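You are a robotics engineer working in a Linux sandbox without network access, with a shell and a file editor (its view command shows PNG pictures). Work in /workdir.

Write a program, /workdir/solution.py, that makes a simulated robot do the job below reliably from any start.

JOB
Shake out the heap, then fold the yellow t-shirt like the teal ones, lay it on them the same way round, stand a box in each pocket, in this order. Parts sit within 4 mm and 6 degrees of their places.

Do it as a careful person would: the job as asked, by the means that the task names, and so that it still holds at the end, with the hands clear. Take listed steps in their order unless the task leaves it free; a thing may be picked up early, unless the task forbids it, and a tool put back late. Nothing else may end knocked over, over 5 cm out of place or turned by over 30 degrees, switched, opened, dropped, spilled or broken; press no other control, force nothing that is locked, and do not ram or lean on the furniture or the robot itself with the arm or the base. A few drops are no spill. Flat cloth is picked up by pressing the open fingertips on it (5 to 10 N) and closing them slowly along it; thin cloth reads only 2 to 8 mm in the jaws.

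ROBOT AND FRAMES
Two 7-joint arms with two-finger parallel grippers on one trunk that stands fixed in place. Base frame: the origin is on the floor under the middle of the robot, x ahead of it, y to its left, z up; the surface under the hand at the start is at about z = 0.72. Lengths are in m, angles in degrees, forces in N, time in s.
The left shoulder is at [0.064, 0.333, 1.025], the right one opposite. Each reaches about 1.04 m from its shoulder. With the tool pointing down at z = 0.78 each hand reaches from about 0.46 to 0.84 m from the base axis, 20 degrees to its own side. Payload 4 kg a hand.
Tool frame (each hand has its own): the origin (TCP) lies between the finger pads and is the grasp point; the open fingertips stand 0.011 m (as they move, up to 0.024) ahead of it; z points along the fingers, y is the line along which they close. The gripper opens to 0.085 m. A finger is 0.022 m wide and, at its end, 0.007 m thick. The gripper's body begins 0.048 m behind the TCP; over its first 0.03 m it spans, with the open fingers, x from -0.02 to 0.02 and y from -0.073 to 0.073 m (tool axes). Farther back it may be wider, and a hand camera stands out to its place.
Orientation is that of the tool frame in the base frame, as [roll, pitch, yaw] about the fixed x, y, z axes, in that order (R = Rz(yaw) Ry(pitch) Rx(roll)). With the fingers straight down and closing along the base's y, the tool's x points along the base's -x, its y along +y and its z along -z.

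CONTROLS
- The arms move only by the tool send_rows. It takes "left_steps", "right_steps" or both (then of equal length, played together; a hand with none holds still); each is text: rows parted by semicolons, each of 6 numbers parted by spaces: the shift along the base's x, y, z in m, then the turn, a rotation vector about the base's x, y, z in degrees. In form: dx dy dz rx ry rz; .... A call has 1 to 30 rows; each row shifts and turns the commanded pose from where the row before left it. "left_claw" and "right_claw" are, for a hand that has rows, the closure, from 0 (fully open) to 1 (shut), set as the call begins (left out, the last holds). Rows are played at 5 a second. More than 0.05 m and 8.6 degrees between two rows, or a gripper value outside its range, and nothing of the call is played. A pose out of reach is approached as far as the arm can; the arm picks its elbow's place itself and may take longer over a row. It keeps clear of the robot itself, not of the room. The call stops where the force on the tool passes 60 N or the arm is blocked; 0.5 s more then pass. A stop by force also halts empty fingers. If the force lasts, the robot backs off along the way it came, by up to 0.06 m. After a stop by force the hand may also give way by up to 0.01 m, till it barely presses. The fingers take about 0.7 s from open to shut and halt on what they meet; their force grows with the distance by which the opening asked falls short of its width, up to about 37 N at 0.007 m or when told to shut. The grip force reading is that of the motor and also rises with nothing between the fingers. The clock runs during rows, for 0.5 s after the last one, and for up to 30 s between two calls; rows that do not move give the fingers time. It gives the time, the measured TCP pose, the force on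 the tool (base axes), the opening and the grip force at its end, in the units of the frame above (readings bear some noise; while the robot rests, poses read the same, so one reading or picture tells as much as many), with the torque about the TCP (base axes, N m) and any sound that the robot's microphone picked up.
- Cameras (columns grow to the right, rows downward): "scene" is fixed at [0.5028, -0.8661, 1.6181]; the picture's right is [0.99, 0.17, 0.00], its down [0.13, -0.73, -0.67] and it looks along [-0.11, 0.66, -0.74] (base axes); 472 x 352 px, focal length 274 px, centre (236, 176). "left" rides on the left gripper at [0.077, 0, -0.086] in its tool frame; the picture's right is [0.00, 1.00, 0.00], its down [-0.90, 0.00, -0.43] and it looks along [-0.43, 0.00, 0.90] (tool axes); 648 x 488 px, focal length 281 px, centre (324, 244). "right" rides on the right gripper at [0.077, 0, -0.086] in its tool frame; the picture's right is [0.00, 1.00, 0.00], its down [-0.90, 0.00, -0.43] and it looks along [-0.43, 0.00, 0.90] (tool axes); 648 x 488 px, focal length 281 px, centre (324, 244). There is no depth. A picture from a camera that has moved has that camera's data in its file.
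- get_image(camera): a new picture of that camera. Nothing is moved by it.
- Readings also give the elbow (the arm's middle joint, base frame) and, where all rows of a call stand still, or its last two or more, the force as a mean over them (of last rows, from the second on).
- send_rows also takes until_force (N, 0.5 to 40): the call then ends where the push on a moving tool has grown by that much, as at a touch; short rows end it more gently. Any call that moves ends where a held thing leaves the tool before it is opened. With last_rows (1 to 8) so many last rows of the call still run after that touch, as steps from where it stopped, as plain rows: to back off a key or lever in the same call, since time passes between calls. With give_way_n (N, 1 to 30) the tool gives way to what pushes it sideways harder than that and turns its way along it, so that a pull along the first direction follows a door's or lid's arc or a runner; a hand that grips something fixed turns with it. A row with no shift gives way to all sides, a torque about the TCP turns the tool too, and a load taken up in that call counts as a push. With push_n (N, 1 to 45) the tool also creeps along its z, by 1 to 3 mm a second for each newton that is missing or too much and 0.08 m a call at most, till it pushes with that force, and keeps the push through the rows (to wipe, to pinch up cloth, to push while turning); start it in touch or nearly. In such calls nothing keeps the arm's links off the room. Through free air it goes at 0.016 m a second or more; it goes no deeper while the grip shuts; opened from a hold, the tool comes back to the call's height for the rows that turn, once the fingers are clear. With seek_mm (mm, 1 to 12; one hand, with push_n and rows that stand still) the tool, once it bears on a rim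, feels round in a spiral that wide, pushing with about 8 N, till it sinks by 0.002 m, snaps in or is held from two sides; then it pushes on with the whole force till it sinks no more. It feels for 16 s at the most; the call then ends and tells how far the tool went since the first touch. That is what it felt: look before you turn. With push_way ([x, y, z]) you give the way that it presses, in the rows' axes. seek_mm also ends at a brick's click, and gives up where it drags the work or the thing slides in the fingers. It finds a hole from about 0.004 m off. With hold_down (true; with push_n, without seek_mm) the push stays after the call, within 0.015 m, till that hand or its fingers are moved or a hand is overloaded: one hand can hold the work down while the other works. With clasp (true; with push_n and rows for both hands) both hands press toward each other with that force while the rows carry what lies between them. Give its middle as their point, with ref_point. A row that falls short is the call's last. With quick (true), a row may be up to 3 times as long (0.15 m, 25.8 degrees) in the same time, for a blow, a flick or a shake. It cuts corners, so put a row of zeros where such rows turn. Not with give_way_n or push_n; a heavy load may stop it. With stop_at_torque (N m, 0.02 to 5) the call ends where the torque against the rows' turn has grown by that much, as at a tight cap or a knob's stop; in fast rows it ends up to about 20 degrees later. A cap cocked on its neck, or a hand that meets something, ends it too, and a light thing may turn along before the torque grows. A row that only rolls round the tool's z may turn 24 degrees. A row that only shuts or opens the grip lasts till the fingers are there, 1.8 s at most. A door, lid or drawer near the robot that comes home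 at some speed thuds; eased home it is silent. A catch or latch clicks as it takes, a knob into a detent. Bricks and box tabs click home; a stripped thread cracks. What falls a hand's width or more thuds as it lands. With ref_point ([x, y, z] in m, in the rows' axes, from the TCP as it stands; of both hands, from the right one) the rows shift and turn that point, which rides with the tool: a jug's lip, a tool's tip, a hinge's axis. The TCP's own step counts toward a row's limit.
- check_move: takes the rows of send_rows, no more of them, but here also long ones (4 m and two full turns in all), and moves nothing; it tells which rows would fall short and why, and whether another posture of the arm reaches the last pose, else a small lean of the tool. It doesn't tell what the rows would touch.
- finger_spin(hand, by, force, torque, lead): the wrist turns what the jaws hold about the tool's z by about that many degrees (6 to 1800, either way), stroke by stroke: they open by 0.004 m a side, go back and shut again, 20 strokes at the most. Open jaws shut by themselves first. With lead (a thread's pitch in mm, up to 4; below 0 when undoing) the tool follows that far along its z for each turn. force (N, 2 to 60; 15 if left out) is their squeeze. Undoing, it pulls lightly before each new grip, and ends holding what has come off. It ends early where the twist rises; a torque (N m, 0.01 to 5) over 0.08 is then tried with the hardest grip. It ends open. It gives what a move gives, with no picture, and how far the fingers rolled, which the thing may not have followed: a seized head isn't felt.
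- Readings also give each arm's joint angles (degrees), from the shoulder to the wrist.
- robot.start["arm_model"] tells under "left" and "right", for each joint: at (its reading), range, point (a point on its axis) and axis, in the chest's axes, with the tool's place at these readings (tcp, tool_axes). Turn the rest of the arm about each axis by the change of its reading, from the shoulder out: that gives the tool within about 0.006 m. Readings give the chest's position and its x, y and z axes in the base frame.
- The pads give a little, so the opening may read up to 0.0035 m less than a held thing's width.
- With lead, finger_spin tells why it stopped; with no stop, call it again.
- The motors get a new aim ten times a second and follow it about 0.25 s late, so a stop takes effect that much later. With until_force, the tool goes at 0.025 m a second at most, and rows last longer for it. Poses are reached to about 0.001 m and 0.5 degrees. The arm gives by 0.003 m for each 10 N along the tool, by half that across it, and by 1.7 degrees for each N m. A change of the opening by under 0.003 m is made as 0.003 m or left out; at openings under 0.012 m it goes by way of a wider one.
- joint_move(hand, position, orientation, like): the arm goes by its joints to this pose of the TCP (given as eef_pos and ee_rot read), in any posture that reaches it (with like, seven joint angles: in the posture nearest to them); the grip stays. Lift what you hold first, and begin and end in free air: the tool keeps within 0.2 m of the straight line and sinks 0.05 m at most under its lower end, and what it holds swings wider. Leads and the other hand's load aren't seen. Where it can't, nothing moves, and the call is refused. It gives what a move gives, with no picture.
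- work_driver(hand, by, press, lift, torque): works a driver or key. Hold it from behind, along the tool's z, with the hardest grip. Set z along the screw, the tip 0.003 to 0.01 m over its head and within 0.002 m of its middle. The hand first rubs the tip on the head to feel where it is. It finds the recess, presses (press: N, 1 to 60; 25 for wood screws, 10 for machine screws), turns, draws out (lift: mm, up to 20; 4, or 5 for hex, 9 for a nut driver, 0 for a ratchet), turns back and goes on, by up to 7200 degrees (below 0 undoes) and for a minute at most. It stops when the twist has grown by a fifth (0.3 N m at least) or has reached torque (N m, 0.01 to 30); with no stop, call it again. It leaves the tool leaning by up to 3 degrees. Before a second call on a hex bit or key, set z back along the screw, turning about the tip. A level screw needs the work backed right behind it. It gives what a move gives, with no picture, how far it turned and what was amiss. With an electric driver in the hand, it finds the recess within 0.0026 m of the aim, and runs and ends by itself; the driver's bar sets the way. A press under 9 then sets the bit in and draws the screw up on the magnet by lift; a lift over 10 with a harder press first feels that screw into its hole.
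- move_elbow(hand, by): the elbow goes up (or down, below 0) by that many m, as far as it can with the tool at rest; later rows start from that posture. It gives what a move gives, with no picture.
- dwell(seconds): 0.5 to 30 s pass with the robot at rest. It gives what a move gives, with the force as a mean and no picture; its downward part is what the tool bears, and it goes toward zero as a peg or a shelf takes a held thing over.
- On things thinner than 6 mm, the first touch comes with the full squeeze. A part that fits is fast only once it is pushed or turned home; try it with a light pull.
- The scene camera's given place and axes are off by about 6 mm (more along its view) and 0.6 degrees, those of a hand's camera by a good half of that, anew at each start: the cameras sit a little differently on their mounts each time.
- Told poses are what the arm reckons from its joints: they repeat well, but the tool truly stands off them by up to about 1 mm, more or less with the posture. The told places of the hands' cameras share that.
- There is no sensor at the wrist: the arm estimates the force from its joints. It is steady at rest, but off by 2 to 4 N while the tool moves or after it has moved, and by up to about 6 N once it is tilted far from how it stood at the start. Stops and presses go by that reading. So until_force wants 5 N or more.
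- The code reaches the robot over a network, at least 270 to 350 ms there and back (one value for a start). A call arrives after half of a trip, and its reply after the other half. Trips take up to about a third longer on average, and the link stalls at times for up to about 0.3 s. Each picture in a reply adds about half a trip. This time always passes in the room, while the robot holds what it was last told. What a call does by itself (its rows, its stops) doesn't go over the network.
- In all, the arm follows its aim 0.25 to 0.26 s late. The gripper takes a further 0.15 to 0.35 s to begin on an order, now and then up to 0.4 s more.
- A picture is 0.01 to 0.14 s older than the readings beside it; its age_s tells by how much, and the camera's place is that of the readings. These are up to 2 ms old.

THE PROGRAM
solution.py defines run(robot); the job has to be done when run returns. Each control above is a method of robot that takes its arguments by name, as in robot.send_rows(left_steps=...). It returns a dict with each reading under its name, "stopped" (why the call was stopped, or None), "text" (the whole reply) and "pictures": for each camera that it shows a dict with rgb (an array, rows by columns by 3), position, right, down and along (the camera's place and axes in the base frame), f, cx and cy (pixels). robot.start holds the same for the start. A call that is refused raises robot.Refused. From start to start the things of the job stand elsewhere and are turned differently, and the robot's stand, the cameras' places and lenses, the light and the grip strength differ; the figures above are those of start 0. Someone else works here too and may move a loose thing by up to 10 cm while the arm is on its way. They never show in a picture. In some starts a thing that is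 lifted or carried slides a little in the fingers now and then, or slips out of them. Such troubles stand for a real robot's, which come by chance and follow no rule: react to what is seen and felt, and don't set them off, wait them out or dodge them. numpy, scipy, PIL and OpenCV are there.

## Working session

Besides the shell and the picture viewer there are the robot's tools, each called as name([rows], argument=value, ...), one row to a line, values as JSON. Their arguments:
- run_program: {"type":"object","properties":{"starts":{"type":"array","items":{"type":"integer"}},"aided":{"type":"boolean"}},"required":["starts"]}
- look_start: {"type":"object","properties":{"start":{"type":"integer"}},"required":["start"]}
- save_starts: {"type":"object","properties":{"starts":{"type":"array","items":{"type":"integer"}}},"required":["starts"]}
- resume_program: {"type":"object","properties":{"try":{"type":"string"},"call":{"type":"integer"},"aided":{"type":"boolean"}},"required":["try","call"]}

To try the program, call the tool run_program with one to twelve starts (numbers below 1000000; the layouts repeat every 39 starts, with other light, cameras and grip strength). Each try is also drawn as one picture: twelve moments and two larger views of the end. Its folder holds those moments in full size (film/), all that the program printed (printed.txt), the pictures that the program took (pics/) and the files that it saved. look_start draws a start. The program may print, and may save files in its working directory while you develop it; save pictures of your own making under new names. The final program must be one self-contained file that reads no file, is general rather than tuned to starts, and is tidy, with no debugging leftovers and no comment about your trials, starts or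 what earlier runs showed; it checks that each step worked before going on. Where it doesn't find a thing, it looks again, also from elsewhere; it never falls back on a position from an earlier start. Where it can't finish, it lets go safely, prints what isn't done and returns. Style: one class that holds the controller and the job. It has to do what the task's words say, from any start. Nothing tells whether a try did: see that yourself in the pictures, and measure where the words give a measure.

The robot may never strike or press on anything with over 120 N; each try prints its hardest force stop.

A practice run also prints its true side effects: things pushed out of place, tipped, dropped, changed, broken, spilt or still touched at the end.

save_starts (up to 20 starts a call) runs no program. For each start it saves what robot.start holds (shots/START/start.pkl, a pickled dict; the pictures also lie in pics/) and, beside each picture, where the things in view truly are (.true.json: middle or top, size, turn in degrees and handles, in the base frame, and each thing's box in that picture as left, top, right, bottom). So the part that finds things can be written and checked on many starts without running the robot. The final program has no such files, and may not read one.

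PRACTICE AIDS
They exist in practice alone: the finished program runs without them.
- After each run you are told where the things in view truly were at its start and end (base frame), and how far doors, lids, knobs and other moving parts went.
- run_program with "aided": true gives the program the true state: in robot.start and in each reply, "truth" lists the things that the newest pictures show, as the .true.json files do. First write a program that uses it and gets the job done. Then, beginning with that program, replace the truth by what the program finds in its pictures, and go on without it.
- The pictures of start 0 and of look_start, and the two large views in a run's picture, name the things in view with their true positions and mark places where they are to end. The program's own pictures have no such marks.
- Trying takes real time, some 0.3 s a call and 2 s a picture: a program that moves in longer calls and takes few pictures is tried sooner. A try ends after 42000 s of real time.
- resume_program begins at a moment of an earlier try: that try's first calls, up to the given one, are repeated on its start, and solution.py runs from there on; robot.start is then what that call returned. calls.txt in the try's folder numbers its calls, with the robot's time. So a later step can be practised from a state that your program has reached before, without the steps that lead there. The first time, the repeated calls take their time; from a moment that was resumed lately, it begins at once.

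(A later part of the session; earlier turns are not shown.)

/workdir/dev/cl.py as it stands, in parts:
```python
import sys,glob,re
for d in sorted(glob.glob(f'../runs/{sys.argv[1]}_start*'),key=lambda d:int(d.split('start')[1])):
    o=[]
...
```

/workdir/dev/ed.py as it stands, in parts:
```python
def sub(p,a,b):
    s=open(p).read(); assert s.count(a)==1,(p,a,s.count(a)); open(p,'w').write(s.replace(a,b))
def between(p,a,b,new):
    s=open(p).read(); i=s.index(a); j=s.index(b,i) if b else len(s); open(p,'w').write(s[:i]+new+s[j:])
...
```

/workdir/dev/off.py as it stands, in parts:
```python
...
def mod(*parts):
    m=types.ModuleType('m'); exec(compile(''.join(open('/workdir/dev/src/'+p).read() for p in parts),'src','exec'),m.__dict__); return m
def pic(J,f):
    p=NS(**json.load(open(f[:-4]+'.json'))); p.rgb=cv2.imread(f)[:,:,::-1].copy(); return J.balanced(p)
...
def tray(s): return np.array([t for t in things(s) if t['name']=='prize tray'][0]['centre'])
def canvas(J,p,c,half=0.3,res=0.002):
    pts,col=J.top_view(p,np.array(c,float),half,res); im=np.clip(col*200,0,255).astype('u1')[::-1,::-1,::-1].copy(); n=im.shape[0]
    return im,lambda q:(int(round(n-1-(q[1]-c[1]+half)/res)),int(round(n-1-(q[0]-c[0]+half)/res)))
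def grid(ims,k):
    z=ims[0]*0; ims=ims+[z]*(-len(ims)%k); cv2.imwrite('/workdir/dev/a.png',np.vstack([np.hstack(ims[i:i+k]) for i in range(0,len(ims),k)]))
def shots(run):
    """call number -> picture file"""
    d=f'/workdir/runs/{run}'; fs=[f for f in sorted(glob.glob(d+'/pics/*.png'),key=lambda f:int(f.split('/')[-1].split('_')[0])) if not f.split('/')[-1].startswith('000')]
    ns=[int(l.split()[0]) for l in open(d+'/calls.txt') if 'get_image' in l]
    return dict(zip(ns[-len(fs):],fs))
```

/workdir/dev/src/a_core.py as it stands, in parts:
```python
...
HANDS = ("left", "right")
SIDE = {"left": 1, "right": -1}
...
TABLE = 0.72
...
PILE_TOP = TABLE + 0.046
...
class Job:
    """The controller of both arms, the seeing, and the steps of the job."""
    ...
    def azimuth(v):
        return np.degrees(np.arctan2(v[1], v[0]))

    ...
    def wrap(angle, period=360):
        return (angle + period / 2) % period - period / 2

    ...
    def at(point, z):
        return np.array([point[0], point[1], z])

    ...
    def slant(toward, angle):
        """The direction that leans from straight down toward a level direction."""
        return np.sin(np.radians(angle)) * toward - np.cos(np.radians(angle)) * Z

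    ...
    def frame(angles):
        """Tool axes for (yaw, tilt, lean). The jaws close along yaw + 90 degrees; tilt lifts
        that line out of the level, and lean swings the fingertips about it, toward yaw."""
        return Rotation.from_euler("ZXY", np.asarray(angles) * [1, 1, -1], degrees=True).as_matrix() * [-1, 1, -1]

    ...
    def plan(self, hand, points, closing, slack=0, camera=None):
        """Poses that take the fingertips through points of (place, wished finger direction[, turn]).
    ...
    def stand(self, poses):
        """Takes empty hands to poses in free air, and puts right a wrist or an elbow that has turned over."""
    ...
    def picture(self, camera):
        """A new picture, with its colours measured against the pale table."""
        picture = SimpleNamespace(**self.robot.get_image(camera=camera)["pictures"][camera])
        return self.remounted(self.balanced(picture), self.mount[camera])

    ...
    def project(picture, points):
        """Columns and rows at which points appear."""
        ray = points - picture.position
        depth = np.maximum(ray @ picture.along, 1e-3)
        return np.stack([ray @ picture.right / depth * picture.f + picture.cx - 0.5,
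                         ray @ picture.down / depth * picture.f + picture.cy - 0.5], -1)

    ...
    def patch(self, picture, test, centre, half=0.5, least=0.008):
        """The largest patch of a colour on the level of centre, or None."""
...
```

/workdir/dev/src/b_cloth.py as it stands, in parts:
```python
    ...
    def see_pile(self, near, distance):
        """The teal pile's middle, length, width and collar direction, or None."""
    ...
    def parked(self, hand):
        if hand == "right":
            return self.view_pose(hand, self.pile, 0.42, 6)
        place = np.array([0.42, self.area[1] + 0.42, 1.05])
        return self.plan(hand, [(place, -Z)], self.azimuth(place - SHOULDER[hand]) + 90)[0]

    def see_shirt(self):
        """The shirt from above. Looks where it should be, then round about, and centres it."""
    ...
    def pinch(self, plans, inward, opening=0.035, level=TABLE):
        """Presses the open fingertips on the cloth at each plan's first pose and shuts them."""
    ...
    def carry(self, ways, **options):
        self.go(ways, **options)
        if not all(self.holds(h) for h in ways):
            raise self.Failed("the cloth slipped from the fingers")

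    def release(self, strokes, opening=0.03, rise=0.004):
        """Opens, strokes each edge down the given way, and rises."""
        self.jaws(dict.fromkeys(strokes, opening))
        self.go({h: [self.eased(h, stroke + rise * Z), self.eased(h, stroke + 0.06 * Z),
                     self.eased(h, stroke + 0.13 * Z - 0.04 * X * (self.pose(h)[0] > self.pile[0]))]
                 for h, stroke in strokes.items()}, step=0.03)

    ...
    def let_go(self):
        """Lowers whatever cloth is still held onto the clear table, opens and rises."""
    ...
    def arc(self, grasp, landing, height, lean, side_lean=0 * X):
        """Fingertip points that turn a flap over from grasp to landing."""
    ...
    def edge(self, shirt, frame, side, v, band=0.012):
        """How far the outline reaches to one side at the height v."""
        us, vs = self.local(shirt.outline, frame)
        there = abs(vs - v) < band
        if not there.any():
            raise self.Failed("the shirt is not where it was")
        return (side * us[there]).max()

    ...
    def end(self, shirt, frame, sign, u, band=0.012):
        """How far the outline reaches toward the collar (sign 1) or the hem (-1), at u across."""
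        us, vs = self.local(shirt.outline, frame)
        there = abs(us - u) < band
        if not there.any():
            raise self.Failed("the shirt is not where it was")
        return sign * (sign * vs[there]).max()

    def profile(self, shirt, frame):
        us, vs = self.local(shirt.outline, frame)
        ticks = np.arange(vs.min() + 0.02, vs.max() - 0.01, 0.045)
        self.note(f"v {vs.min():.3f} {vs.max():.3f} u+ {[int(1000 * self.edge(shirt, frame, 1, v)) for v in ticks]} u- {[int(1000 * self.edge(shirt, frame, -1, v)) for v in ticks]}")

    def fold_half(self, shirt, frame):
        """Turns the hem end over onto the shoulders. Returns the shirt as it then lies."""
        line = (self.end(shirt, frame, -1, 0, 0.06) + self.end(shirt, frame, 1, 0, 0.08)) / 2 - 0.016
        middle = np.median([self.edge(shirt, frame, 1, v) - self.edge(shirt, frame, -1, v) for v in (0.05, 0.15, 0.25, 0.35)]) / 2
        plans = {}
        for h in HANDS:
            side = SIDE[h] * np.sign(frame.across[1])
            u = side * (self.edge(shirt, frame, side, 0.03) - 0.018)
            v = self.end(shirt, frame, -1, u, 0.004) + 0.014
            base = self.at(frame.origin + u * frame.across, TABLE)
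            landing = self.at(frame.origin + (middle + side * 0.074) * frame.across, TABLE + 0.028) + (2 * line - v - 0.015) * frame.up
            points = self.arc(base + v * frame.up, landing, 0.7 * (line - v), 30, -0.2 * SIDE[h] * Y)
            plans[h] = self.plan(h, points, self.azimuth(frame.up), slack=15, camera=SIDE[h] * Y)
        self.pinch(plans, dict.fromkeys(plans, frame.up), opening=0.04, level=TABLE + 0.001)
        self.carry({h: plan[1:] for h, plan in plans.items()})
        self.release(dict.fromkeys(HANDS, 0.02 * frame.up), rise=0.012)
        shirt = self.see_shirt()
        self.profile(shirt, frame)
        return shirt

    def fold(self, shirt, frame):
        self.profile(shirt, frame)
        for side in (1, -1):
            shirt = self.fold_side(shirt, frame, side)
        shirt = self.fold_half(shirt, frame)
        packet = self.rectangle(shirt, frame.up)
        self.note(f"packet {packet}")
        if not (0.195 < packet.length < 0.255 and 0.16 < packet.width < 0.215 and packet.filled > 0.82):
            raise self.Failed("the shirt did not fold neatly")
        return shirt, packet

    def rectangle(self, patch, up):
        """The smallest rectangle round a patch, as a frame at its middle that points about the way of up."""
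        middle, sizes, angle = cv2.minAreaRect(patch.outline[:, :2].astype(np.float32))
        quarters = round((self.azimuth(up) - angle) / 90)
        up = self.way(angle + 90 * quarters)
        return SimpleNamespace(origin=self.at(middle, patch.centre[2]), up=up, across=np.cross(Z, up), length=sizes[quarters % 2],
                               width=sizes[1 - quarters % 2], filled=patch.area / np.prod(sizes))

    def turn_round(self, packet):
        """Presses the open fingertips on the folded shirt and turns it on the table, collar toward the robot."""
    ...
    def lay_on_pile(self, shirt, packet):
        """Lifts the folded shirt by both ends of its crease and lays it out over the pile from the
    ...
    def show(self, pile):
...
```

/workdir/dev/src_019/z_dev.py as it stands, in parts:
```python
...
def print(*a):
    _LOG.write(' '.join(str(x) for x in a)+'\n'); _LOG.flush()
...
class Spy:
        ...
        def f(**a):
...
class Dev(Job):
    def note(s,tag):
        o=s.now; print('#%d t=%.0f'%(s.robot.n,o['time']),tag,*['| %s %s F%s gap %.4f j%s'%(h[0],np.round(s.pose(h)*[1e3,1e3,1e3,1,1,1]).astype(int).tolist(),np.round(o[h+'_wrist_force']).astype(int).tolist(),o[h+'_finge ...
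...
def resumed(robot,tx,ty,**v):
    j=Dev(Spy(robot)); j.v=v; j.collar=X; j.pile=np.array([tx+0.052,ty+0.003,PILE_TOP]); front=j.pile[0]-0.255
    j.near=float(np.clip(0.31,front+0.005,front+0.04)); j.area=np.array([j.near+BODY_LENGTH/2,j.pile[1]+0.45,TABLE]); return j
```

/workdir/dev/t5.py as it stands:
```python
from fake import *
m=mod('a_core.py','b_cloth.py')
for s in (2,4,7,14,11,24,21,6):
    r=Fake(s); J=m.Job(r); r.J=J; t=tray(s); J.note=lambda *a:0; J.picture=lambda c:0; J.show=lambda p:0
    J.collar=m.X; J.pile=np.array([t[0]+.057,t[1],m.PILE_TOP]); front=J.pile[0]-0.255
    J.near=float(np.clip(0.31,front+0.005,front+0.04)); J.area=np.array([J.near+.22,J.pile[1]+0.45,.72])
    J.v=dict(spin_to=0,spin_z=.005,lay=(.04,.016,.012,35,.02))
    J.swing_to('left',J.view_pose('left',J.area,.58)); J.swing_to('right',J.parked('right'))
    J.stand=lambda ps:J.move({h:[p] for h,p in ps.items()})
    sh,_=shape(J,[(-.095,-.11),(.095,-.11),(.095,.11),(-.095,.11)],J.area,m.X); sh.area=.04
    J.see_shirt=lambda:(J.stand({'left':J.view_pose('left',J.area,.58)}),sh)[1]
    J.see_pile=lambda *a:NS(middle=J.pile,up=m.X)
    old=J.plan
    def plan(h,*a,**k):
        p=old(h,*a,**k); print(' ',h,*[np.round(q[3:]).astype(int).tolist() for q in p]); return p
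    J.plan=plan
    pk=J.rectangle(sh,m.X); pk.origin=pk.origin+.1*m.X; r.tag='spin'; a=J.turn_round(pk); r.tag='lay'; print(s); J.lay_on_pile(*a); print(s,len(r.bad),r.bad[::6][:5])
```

View /workdir/dev/a.png

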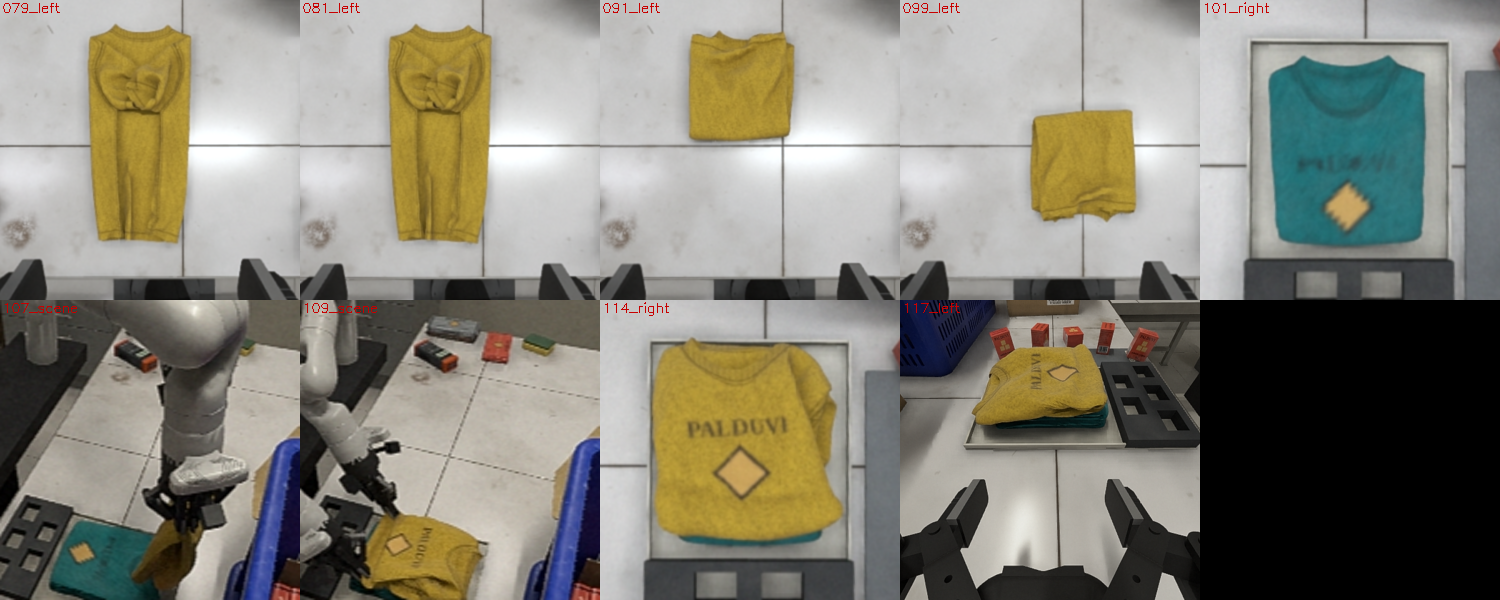

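```bash
cd /workdir/dev; python3 - <<'E'
from off import *
J=mod('a_core.py').Job(NS(start={})); d='../runs/020_start7/pics/'
def crop(f,pt,r,n=500):
    p=pic(J,d+f); c=J.project(p,np.array(pt)); return cv2.resize(cv2.getRectSubPix(p.rgb[:,:,::-1].copy(),(2*r,2*r),(float(c[0]),float(c[1]))),(n,n),interpolation=cv2.INTER_CUBIC)
grid([crop('107_scene.png',[.63,-.377,.92],75),crop('114_right.png',[.517,-.377,.79],105),crop('117_left.png',[.517,-.377,.79],125)],3)
E
ls ../runs/020_start7/film
```

```text
00_0s.png
01_21s.png
02_39s.png
03_62s.png
04_84s.png
05_103s.png
06_122s.png
07_146s.png
08_177s.png
09_210s.png
10_228s.png
11_256s.png
```

View /workdir/dev/a.png

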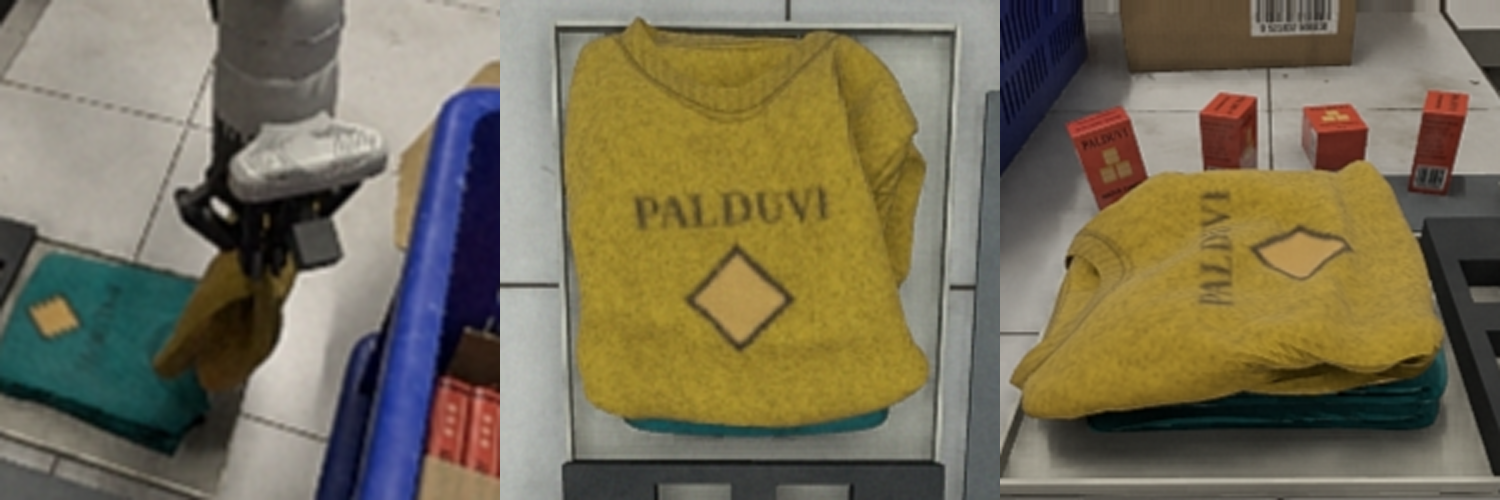

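```bash
cd /workdir/dev; cp src/b_cloth.py b_cloth_020.py; cat > e9.py <<'E'
from ed import *
between(B,'    def lay_on_pile(self, shirt, packet):','    def show(self, pile):','''    def lay_on_pile(self, shirt, packet):
        """Lifts the folded shirt by both shoulders, all layers together, and lays it out over the pile
        from the crease, so that its front comes to lie on top."""
        pile = self.see_pile(self.pile, 0.42)
        self.note(f"pile {pile}")
        opening, inset, low, stroke, rise, short = self.v["lay"]
        flip = np.sign(packet.up @ pile.up)
        turn = self.wrap(self.azimuth(pile.up) - self.azimuth(packet.up), 180)
        crease = self.end(shirt, packet, -1, 0, 0.06)
        shoulders = np.mean([self.end(shirt, packet, 1, side * (packet.width / 2 - 0.022), 0.004) for side in (1, -1)])
        hang = shoulders - crease - inset - opening / 2
        plans = {}
        for h in HANDS:
            u = SIDE[h] * flip * (packet.width / 2 - 0.022)
            grasp = self.at(packet.origin + u * packet.across + (shoulders - inset) * packet.up, TABLE)
            foot = pile.middle - pile.up * packet.length / 2 + flip * u * np.cross(Z, pile.up)
            splay = -0.1 * SIDE[h] * Y
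            final = self.slant(-SIDE[h] * Y, 25) - 0.5 * pile.up
            line = [(-short, hang + 0.06, splay - Z), (-short, hang + 0.012, splay - Z), (0.5 * hang - short, 0.66 * hang, final - Z),
                    (0.85 * hang - short, 0.3 * hang, final), (hang, low, final)]
            points = [(grasp, splay - Z), (grasp - 0.3 * hang * packet.up + 0.6 * hang * Z, splay - Z),
                      (self.at(grasp - 0.6 * hang * packet.up, PILE_TOP + hang + 0.06), splay - Z)]
            points += [(foot + x * pile.up + z * Z, wish, turn) for x, z, wish in line]
            plans[h] = self.plan(h, points, self.azimuth(packet.up) - 15 * SIDE[h], slack=30, camera=SIDE[h] * Y)
        self.pinch(plans, dict.fromkeys(HANDS, -packet.up), opening=opening, level=TABLE + 0.002)
        self.carry({h: plans[h][1:4] for h in HANDS}, step=0.035, rest=4)
        self.picture("scene")
        self.carry({h: plans[h][4:] for h in HANDS}, step=0.025)
        self.note("laid")
        self.picture("scene")
        self.release(dict.fromkeys(HANDS, stroke * pile.up), opening=opening, rise=rise)
        self.stand({"left": self.parked("left")})
        self.show(pile)

''')
E
python3 e9.py; sed -i 's/lay=(.04,.016,.012,35,.02)/lay=(.04,.016,.014,.03,.008,.012)/' t5.py; python3 t5.py 2>&1 | grep -v "^  left \[[-0-9, ]*\]$"
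cat > src/x5.py <<'E'
def run(robot):
    j=resumed(robot,.46,-.38,spin_z=.005,lay=(.04,.016,.016,.03,.008,.012))
    try:
        shirt=j.see_shirt(); frame=j.rectangle(shirt,X); frame.origin=frame.origin-frame.length/2*frame.up
        shirt=j.fold_half(shirt,frame); packet=j.rectangle(shirt,frame.up); j.note(f"packet {packet}")
        j.lay_on_pile(*j.turn_round(packet))
    except j.Failed as e: print('FAILED',e); j.let_go()
E
./mk.sh a_core.py b_cloth.py c_see.py d_boxes.py z_dev.py x5.py
cat > w.py <<'E'
from off import *
# w.py run : packet views + final views of a resumed run
d=glob.glob(f'../runs/{sys.argv[1]}_start*')[0]; s=int(d.split('start')[1]); t=tray(s); J=mod('a_core.py').Job(NS(start={})); n=375
fs=sorted(glob.glob(d+'/pics/*.png'),key=lambda f:int(f.split('/')[-1].split('_')[0])); P=np.array([t[0]+.057,t[1],.79])
def crop(f,pt,r):
    p=pic(J,f); c=J.project(p,np.array(pt)); return cv2.resize(cv2.getRectSubPix(p.rgb[:,:,::-1].copy(),(2*r,2*r),(float(c[0]),float(c[1]))),(n,n),interpolation=cv2.INTER_CUBIC)
sc=[f for f in fs if 'scene' in f][-2:]; L=[f for f in fs if 'left' in f]; R=[f for f in fs if 'right' in f]
p=pic(J,L[-2]); sh=J.patch(p,J.is_yellow,np.array([t[0]+0.05,t[1]+0.45,0.722]),0.7)
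grid([cv2.resize(canvas(J,p,sh.centre,.15,.001)[0],(n,n)),crop(sc[0],P+[-.1,0,.1],70),cv2.resize(canvas(J,pic(J,R[-1]),P,.15,.001)[0],(n,n)),crop(L[-1],P,125)],4)
E
```

```text
2
  left [-105, 0, 6] [-105, 0, 6] [-105, 0, 6] [-105, 0, 6] [-105, 0, 6] [-105, -12, 15] [-105, -18, 30] [-105, -9, 30]
  right [-255, 0, 6] [-255, -6, 12] [-255, -21, 15] [-255, 0, 6] [-255, 0, 6] [-255, 12, 15] [-255, 18, 30] [-255, 9, 30]
2 0 []
4
  left [-105, 0, 6] [-105, 0, 6] [-105, 0, 6] [-105, 0, 6] [-105, 0, 6] [-105, -9, 18] [-105, -9, 36] [-105, 0, 30]
  right [-255, 0, 6] [-255, 0, 6] [-255, -6, 9] [-255, 0, 6] [-255, 0, 6] [-255, 12, 15] [-255, 18, 30] [-255, 9, 30]
4 0 []
7
  left [-105, 0, 6] [-105, 0, 6] [-105, 0, 6] [-105, 9, 12] [-105, 6, 12] [-105, 0, 24] [-105, 0, 36] [-105, 6, 39]
  right [-255, 0, 6] [-255, 0, 6] [-255, 0, 6] [-255, 0, 6] [-255, 0, 6] [-255, 12, 15] [-255, 18, 30] [-255, 9, 30]
7 0 []
14
  left [-105, 0, 6] [-105, 0, 6] [-105, 0, 6] [-105, 6, 12] [-105, 6, 6] [-105, 0, 24] [-105, 0, 42] [-105, 9, 36]
  right [-255, 0, 6] [-255, 0, 6] [-255, 0, 6] [-255, 0, 6] [-255, 0, 6] [-255, 12, 15] [-255, 18, 30] [-255, 9, 30]
14 0 []
11
  left [-105, 0, 6] [-105, 0, 6] [-105, 0, 6] [-105, 6, 9] [-105, 3, 9] [-105, 6, 21] [-105, 12, 33] [-105, 18, 36]
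  right [-255, 0, 6] [-255, -3, 6] [-255, -18, 12] [-255, 0, 6] [-255, 0, 6] [-255, 12, 15] [-255, 3, 24] [-255, -3, 21]
11 0 []
24
  left [-105, 0, 6] [-105, 0, 6] [-105, 0, 6] [-105, 18, 15] [-105, 12, 18] [-105, 12, 30] [-105, 18, 36] [-105, 27, 39]
  right [-255, 0, 6] [-255, 0, 6] [-255, 0, 6] [-255, 0, 6] [-255, 0, 6] [-255, 12, 15] [-255, 6, 24] [-255, 0, 21]
24 0 []
21
  left [-105, 0, 6] [-105, 0, 6] [-105, 0, 6] [-105, 30, 36] [-105, 24, 36] [-105, 30, 39] [-105, 39, 48] [-105, 51, 48]
  right [-255, 0, 6] [-255, 0, 6] [-255, 0, 6] [-255, 0, 6] [-255, 0, 6] [-255, 12, 15] [-255, 9, 18] [-255, 12, 9]
21 0 []
6
  left [-105, 0, 6] [-105, 0, 6] [-105, 0, 6] [-105, 6, 12] [-105, 3, 9] [-105, -3, 21] [-105, -9, 36] [-105, -6, 42]
  right [-255, 0, 6] [-255, 0, 6] [-255, 0, 6] [-255, 0, 6] [-255, 0, 6] [-255, 12, 15] [-255, 18, 30] [-255, 9, 30]
6 0 []
```

resume_program(try="019_start7", call=57, aided=true)

```text
start 7: the program ran to its end; ended at 263 s after 34 calls; force stops 0; side effects: none; picture: runs/021_start7/film.png
truly, at the start (base frame, m): yellow t-shirt middle [0.708, 0.423, 0.752], its own corners (two of the hem, then the upper outer ends) [[0.705, 0.343, 0.721], [0.704, 0.416, 0.721], [0.811, 0.463, 0.721], [0.626, 0.375, 0.721]], the middle of its top edge [0.739, 0.504, 0.725], 20% lying open; wafer cube box middle [0.27, -0.57, 0.756], turned -13.0 degrees; wafer cube box middle [0.358, -0.609, 0.757], turned 75.0 degrees; wafer cube box middle [0.536, -0.608, 0.757], turned 72.0 degrees; wafer cube box middle [0.44, -0.68, 0.737], turned -170.0 degrees; wafer cube box middle [0.635, -0.583, 0.755], turned 21.0 degrees; cubes board middle [0.45, -0.575, 0.723], turned -90.0 degrees; folded teal t-shirt middle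 [0.517, -0.378, 0.755], turned -90.0 degrees; folded teal t-shirt middle [0.52, -0.382, 0.734], turned -90.0 degrees; prize tray middle [0.46, -0.38, 0.733], turned -90.0 degrees; strawberry wafer multipack middle [0.801, -0.606, 0.977], turned 87.0 degrees; pandan wafer multipack middle [0.801, -0.609, 0.889], turned 87.0 degrees; left full carton flap middle [0.534, -0.905, 1.122], turned to 243.0 degrees (shut 0.0, open 190.0); near empty carton flap middle [0.779, -0.285, 1.004], turned to 212.0 degrees (shut 0.0, open 190.0); strawberry wafer multipack middle [0.867, -0.608, 0.977], turned 87.0 degrees; strawberry wafer multipack middle [0.867, -0.615, 0.889], turned 87.0 degrees
truly, at the end (base frame, m): yellow t-shirt middle [0.474, -0.399, 0.775], its own corners (two of the hem, then the upper outer ends) [[0.612, -0.348, 0.775], [0.622, -0.437, 0.78], [0.485, -0.373, 0.788], [0.404, -0.301, 0.742]], the middle of its top edge [0.472, -0.503, 0.784], 39% lying open; wafer cube box middle [0.27, -0.57, 0.756], turned -13.0 degrees; wafer cube box middle [0.358, -0.609, 0.757], turned 75.0 degrees; wafer cube box middle [0.536, -0.608, 0.757], turned 72.0 degrees; wafer cube box middle [0.44, -0.68, 0.737], turned -170.0 degrees; wafer cube box middle [0.635, -0.583, 0.755], turned 21.0 degrees; folded teal t-shirt middle [0.517, -0.378, 0.755], turned -90.0 degrees; barcode reader middle [0.34, 0.44, 0.742], turned -30.0 degrees; prize tray middle [0.46, -0.38, 0.733], turned -90.0 degrees; orange wafer pack middle [0.352, 0.638, 0.752], turned 3.0 degrees; folded teal t-shirt middle [0.52, -0.382, 0.734], turned -90.0 degrees; strawberry wafer pack middle [0.52, 0.585, 0.731], turned -86.0 degrees; chocolate wafer pack middle [0.35, 0.64, 0.731], turned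 -2.0 degrees; near empty carton flap middle [0.779, -0.285, 1.004], turned to 212.0 degrees (shut 0.0, open 190.0); cubes board middle [0.45, -0.575, 0.723], turned -90.0 degrees; sponge middle [0.65, 0.64, 0.736], turned -20.0 degrees
truly, parts that move: left full carton flap turns from 0 (shut) to 190 (open) degrees: 243 at the start, 243 to 243 on the way, 243 at the end; near empty carton flap turns from 0 (shut) to 190 (open) degrees: 212 at the start, 212 to 212 on the way, 212 at the end; barcode reader clear key slides from 0 (shut) to 2 (open) mm: -0 at the start, -0 to -0 on the way, -0 at the end; barcode reader power key slides from 0 (shut) to 2 (open) mm: -0 at the start, -0 to -0 on the way, -0 at the end; cardboard liner flap turns from 0 (shut) to 93 (open) degrees: 93 at the start, 93 to 93 on the way, 93 at the end
```

```bash
cd /workdir/dev; tail -12 ../runs/021_start7/log.txt | cut -c1-200; python3 w.py 021
```

```text
#16 t=210 packet namespace(origin=array([0.4577927 , 0.00224324, 0.723     ]), up=array([-0.99948236, -0.03217162,  0.        ]), across=array([ 0.03217162, -0.99948236,  0.        ]), length=0.214936
  #18 pic right open 0.29 top 0.756 mid [0.467, -0.001, 0.732] size [0.193 0.178] neck [0.362, 0.003, 0.722]
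#18 t=212 pile namespace(middle=array([ 0.51761371, -0.37700003,  0.766     ]), up=array([1., 0., 0.]), length=0.21922746300697327, width=0.17999997735023499)
#19 t=218 press | l [372, 83, 748, -103, 0, 7] F[1, -2, 6] gap 0.0403 j[-24, 30, -138, 21] | r [377, -84, 749, 107, -3, 6] F[-2, 0, 7] gap 0.0409 j[-5, -5, -102, 16]
#21 t=222 pinched | l [372, 83, 758, -103, 0, 6] F[1, -1, 0] gap 0.0043 j[-26, 28, -137, 23] | r [377, -84, 759, 107, -3, 6] F[-2, -1, 1] gap 0.0049 j[-5, -5, -102, 18]
  #23 pic scene open 0.14 top 1.026 mid [0.396, -0.4, 0.877] size [0.204 0.09 ] neck [0.4, -0.485, 0.884]
#24 t=232 laid | l [584, -282, 809, -105, 3, 36] F[0, 0, -1] gap 0.0043 j[-46, 14, -112, 59] | r [588, -467, 809, 105, 12, 24] F[-2, 0, 1] gap 0.0043 j[10, -20, -50, 91]
  #25 pic scene open 0.33 top 0.831 mid [0.473, -0.399, 0.778] size [0.193 0.256] neck [0.473, -0.503, 0.783] [[0.589, -0.483, 0.776], [0.585, -0.29, 0.788], [0.329, -0.298, 0.76], [0.423, -0.512, 0.7
reset left [-73.  28. -76.  87.  27.  86. -27.]
  #31 pic right open 0.39 top 0.802 mid [0.474, -0.399, 0.775] size [0.181 0.299] neck [0.472, -0.503, 0.784] [[0.627, -0.477, 0.765], [0.626, -0.296, 0.77], [0.327, -0.299, 0.759], [0.423, -0.512, 0.
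#31 t=251 on pile [-34. -22.  15.] turn 0 0.296 0.229 0.82
  #33 pic left open 0.39 top 0.802 mid [0.474, -0.399, 0.775] size [0.181 0.299] neck [0.472, -0.503, 0.784] [[0.627, -0.477, 0.765], [0.626, -0.296, 0.77], [0.327, -0.299, 0.759], [0.423, -0.512, 0.7
```

View /workdir/dev/a.png

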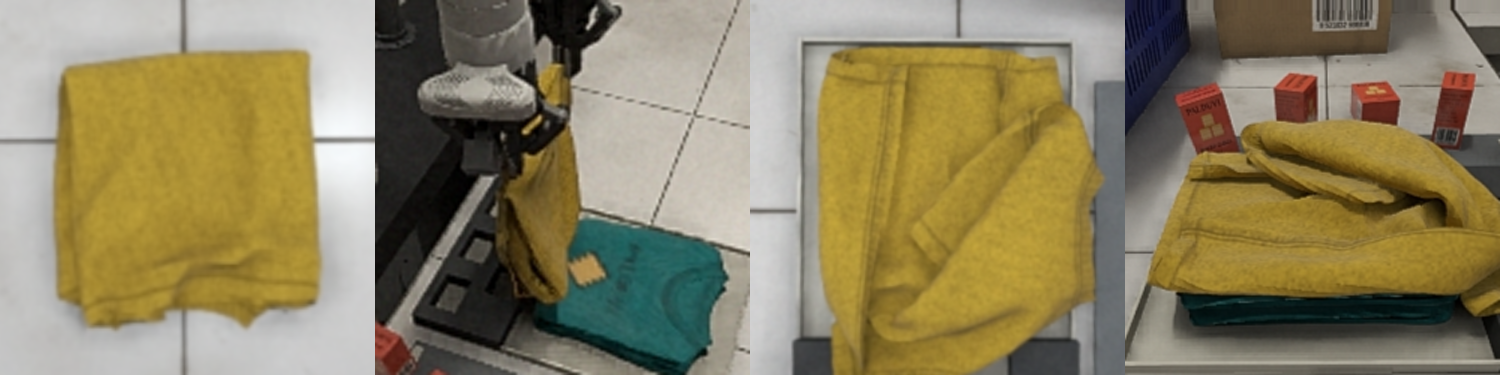

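```bash
cd /workdir/dev; cat > e10.py <<'E'
from ed import *
between(B,'    def fold_half(self, shirt, frame):','    def fold(self, shirt, frame):','''    def fold_half(self, shirt, frame):
        """Turns the hem end over till it lies just short of the shoulders. Returns the shirt as it then lies."""
        tips = self.end(shirt, frame, 1, 0, 0.08)
        middle = (self.edge(shirt, frame, 1, tips - 0.06) - self.edge(shirt, frame, -1, tips - 0.06)) / 2
        corners = {side: side * (self.edge(shirt, frame, side, 0.03) - 0.018) for side in (1, -1)}
        plans = {}
        for h in HANDS:
            side = SIDE[h] * np.sign(frame.across[1])
            v = self.end(shirt, frame, -1, corners[side], 0.004) + 0.014
            grasp = self.at(frame.origin + corners[side] * frame.across + v * frame.up, TABLE)
            landing = (frame.origin + (middle + (corners[side] - corners[-side]) / 2) * frame.across
                       + (tips - self.v["hem_short"]) * frame.up)
            points = self.arc(grasp, self.at(landing, TABLE + 0.028), 0.125, 30, -0.2 * SIDE[h] * Y)
            plans[h] = self.plan(h, points, self.azimuth(frame.up), slack=15, camera=SIDE[h] * Y)
        self.pinch(plans, dict.fromkeys(plans, frame.up), opening=0.04, level=TABLE + 0.001)
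        self.carry({h: plan[1:] for h, plan in plans.items()})
        self.release(dict.fromkeys(HANDS, 0.02 * frame.up), rise=0.012)
        shirt = self.see_shirt()
        self.profile(shirt, frame)
        return shirt

''')
sub(B,'''        shoulders = np.mean([self.end(shirt, packet, 1, side * (packet.width / 2 - 0.022), 0.004) for side in (1, -1)])
        hang = shoulders - crease - inset - opening / 2
''','''        level = packet.length / 2 - 0.06
        middle = (self.edge(shirt, packet, 1, level) - self.edge(shirt, packet, -1, level)) / 2
        shoulders = {side: self.end(shirt, packet, 1, middle + side * 0.074, 0.003) for side in (1, -1)}
        self.note(f"shoulders {shoulders} {middle:.3f} {crease:.3f}")
''')
sub(B,'''            u = SIDE[h] * flip * (packet.width / 2 - 0.022)
            grasp = self.at(packet.origin + u * packet.across + (shoulders - inset) * packet.up, TABLE)
''','''            side = SIDE[h] * flip
            u, v = side * 0.07, shoulders[side] - inset
            hang = v - opening / 2 - crease
            grasp = self.at(packet.origin + (middle + u) * packet.across + v * packet.up, TABLE)
''')
E
python3 e10.py; python3 t5.py 2>&1 | grep -v "^  " | tr '\n' ' '; sed -i 's/spin_z=.005,lay=(.04,.016,.016,.03,.008,.012)/spin_z=.005,hem_short=.078,lay=(.04,.024,.016,.035,.008,.012)/' src/x5.py; ./mk.sh a_core.py b_cloth.py c_see.py d_boxes.py z_dev.py x5.py
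```

```text
2 2 0 [] 4 4 0 [] 7 7 0 [] 14 14 0 [] 11 11 0 [] 24 24 0 [] 21 21 0 [] 6 6 0 [] 
```

resume_program(try="019_start7", call=57, aided=true)

```text
start 7: the program ran to its end; ended at 264 s after 34 calls; force stops 0; side effects: none; picture: runs/022_start7/film.png
truly, at the start (base frame, m): yellow t-shirt middle [0.708, 0.423, 0.752], its own corners (two of the hem, then the upper outer ends) [[0.705, 0.343, 0.721], [0.704, 0.416, 0.721], [0.811, 0.463, 0.721], [0.626, 0.375, 0.721]], the middle of its top edge [0.739, 0.504, 0.725], 20% lying open; wafer cube box middle [0.27, -0.57, 0.756], turned -13.0 degrees; wafer cube box middle [0.358, -0.609, 0.757], turned 75.0 degrees; wafer cube box middle [0.536, -0.608, 0.757], turned 72.0 degrees; wafer cube box middle [0.44, -0.68, 0.737], turned -170.0 degrees; wafer cube box middle [0.635, -0.583, 0.755], turned 21.0 degrees; cubes board middle [0.45, -0.575, 0.723], turned -90.0 degrees; folded teal t-shirt middle [0.517, -0.378, 0.755], turned -90.0 degrees; folded teal t-shirt middle [0.52, -0.382, 0.734], turned -90.0 degrees; prize tray middle [0.46, -0.38, 0.733], turned -90.0 degrees; strawberry wafer multipack middle [0.801, -0.606, 0.977], turned 87.0 degrees; pandan wafer multipack middle [0.801, -0.609, 0.889], turned 87.0 degrees; left full carton flap middle [0.534, -0.905, 1.122], turned to 243.0 degrees (shut 0.0, open 190.0); near empty carton flap middle [0.779, -0.285, 1.004], turned to 212.0 degrees (shut 0.0, open 190.0); strawberry wafer multipack middle [0.867, -0.608, 0.977], turned 87.0 degrees; strawberry wafer multipack middle [0.867, -0.615, 0.889], turned 87.0 degrees
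truly, at the end (base frame, m): yellow t-shirt middle [0.505, -0.379, 0.782], its own corners (two of the hem, then the upper outer ends) [[0.605, -0.361, 0.798], [0.578, -0.429, 0.798], [0.498, -0.366, 0.792], [0.494, -0.372, 0.777]], the middle of its top edge [0.56, -0.382, 0.804], 28% lying open; wafer cube box middle [0.27, -0.57, 0.756], turned -13.0 degrees; wafer cube box middle [0.358, -0.609, 0.757], turned 75.0 degrees; wafer cube box middle [0.536, -0.608, 0.757], turned 72.0 degrees; wafer cube box middle [0.44, -0.68, 0.737], turned -170.0 degrees; wafer cube box middle [0.635, -0.583, 0.755], turned 21.0 degrees; folded teal t-shirt middle [0.517, -0.378, 0.755], turned -90.0 degrees; barcode reader middle [0.34, 0.44, 0.742], turned -30.0 degrees; prize tray middle [0.46, -0.38, 0.733], turned -90.0 degrees; orange wafer pack middle [0.352, 0.638, 0.752], turned 3.0 degrees; folded teal t-shirt middle [0.52, -0.382, 0.734], turned -90.0 degrees; strawberry wafer pack middle [0.52, 0.585, 0.731], turned -86.0 degrees; chocolate wafer pack middle [0.35, 0.64, 0.731], turned -2.0 degrees; near empty carton flap middle [0.779, -0.285, 1.004], turned to 212.0 degrees (shut 0.0, open 190.0); cubes board middle [0.45, -0.575, 0.723], turned -90.0 degrees; sponge middle [0.65, 0.64, 0.736], turned -20.0 degrees
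truly, parts that move: left full carton flap turns from 0 (shut) to 190 (open) degrees: 243 at the start, 243 to 243 on the way, 243 at the end; near empty carton flap turns from 0 (shut) to 190 (open) degrees: 212 at the start, 212 to 212 on the way, 212 at the end; barcode reader clear key slides from 0 (shut) to 2 (open) mm: -0 at the start, -0 to -0 on the way, -0 at the end; barcode reader power key slides from 0 (shut) to 2 (open) mm: -0 at the start, -0 to -0 on the way, -0 at the end; cardboard liner flap turns from 0 (shut) to 93 (open) degrees: 93 at the start, 93 to 93 on the way, 93 at the end
```

```bash
cd /workdir/dev; tail -40 ../runs/022_start7/log.txt; python3 w.py 022; wc -l src/*.py
```

```text
  #2 pic left open 0.55 top 0.759 mid [0.534, 0.087, 0.728] size [0.197 0.409] neck [0.729, 0.083, 0.722]
#3 t=177 press | l [323, 160, 747, -90, 0, 12] F[-2, -1, 5] gap 0.0409 j[-18, -11, -101, 1] | r [318, 19, 747, 90, 0, 12] F[0, 0, 2] gap 0.0403 j[-2, -29, -110, 13]
#5 t=180 pinched | l [323, 161, 758, -90, 0, 12] F[0, -1, -1] gap 0.0055 j[-18, -11, -101, 4] | r [319, 19, 760, 90, 0, 12] F[-2, -1, -1] gap 0.0043 j[-1, -29, -110, 16]
  #10 pic left open 0.3 top 0.763 mid [0.599, 0.084, 0.733] size [0.2   0.197] neck [0.713, 0.073, 0.722]
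#10 t=192 v 0.192 0.417 u+ [97, 95, 95, 95, 92] u- [98, 101, 106, 106, 107]
#10 t=192 packet namespace(origin=array([0.60813093, 0.08468737, 0.723     ]), up=array([ 0.99950846, -0.03135012,  0.        ]), across=array([ 0.03135012,  0.99950846, -0.        ]), length=0.2252500057220459, width=0.2026565819978714, filled=np.float64(0.9184988617370455))
#12 t=198 spin [1.1, -1.8, 4.6]
#13 t=204 spun [2.2, 0.3, 8.4]
  #16 pic left open 0.3 top 0.759 mid [0.469, 0.002, 0.732] size [0.196 0.191] neck [0.355, 0.004, 0.722]
#16 t=210 packet namespace(origin=array([0.45787889, 0.00573603, 0.723     ]), up=array([-0.99970105, -0.02444997,  0.        ]), across=array([ 0.02444997, -0.99970105,  0.        ]), length=0.22639313340187073, width=0.20385661721229553, filled=np.float64(0.9243422141540606))
  #18 pic right open 0.3 top 0.759 mid [0.469, 0.002, 0.732] size [0.196 0.191] neck [0.355, 0.004, 0.722]
#18 t=211 pile namespace(middle=array([ 0.51759046, -0.37700105,  0.766     ]), up=array([1.00000000e+00, 1.49013526e-05, 0.00000000e+00]), length=0.2191818803548813, width=0.18000023066997528)
#18 t=211 shoulders {1: np.float64(0.0976285569667919), -1: np.float64(0.10294109476948393)} 0.000 -0.113
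#19 t=217 press | l [378, 76, 748, -103, 0, 6] F[0, 0, 5] gap 0.0403 j[-25, 30, -139, 23] | r [385, -69, 749, 106, -4, 6] F[-1, 0, 6] gap 0.0409 j[-2, -10, -99, 17]
#21 t=225 pinched | l [377, 76, 758, -103, 0, 6] F[0, -2, -1] gap 0.0041 j[-26, 28, -138, 25] | r [385, -69, 760, 106, -3, 6] F[-2, -1, 0] gap 0.0064 j[-2, -10, -99, 19]
  #23 pic scene open 0.11 top 1.019 mid [0.401, -0.38, 0.916] size [0.09  0.176] neck [0.361, -0.381, 1.004]
#24 t=235 laid | l [579, -294, 808, -105, 3, 39] F[0, -1, -1] gap 0.0041 j[-48, 13, -112, 56] | r [578, -456, 808, 105, 12, 30] F[-2, 0, 0] gap 0.0064 j[10, -24, -47, 94]
  #25 pic scene open 0.23 top 0.822 mid [0.505, -0.379, 0.783] size [0.142 0.2  ] neck [0.553, -0.379, 0.808] [[0.58, -0.288, 0.781], [0.439, -0.275, 0.779], [0.417, -0.474, 0.793], [0.578, -0.475, 0.765]]
reset left [-73.  30. -79.  86.  29.  88. -29.]
  #31 pic right open 0.28 top 0.813 mid [0.505, -0.379, 0.782] size [0.188 0.2  ] neck [0.56, -0.382, 0.804] [[0.622, -0.311, 0.78], [0.437, -0.275, 0.778], [0.413, -0.474, 0.79], [0.612, -0.464, 0.776]]
#31 t=252 on pile [ 4. -7. 15.] turn -5 0.207 0.213 0.90
  #33 pic left open 0.28 top 0.813 mid [0.505, -0.379, 0.782] size [0.188 0.2  ] neck [0.56, -0.382, 0.804] [[0.622, -0.311, 0.78], [0.437, -0.275, 0.778], [0.413, -0.474, 0.79], [0.612, -0.464, 0.776]]
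  446 src/a_core.py
  408 src/b_cloth.py
  163 src/c_see.py
  330 src/d_boxes.py
   12 src/x1.py
    5 src/x2.py
    5 src/x3.py
   11 src/x4.py
    7 src/x5.py
   36 src/z_dev.py
 1423 total
```

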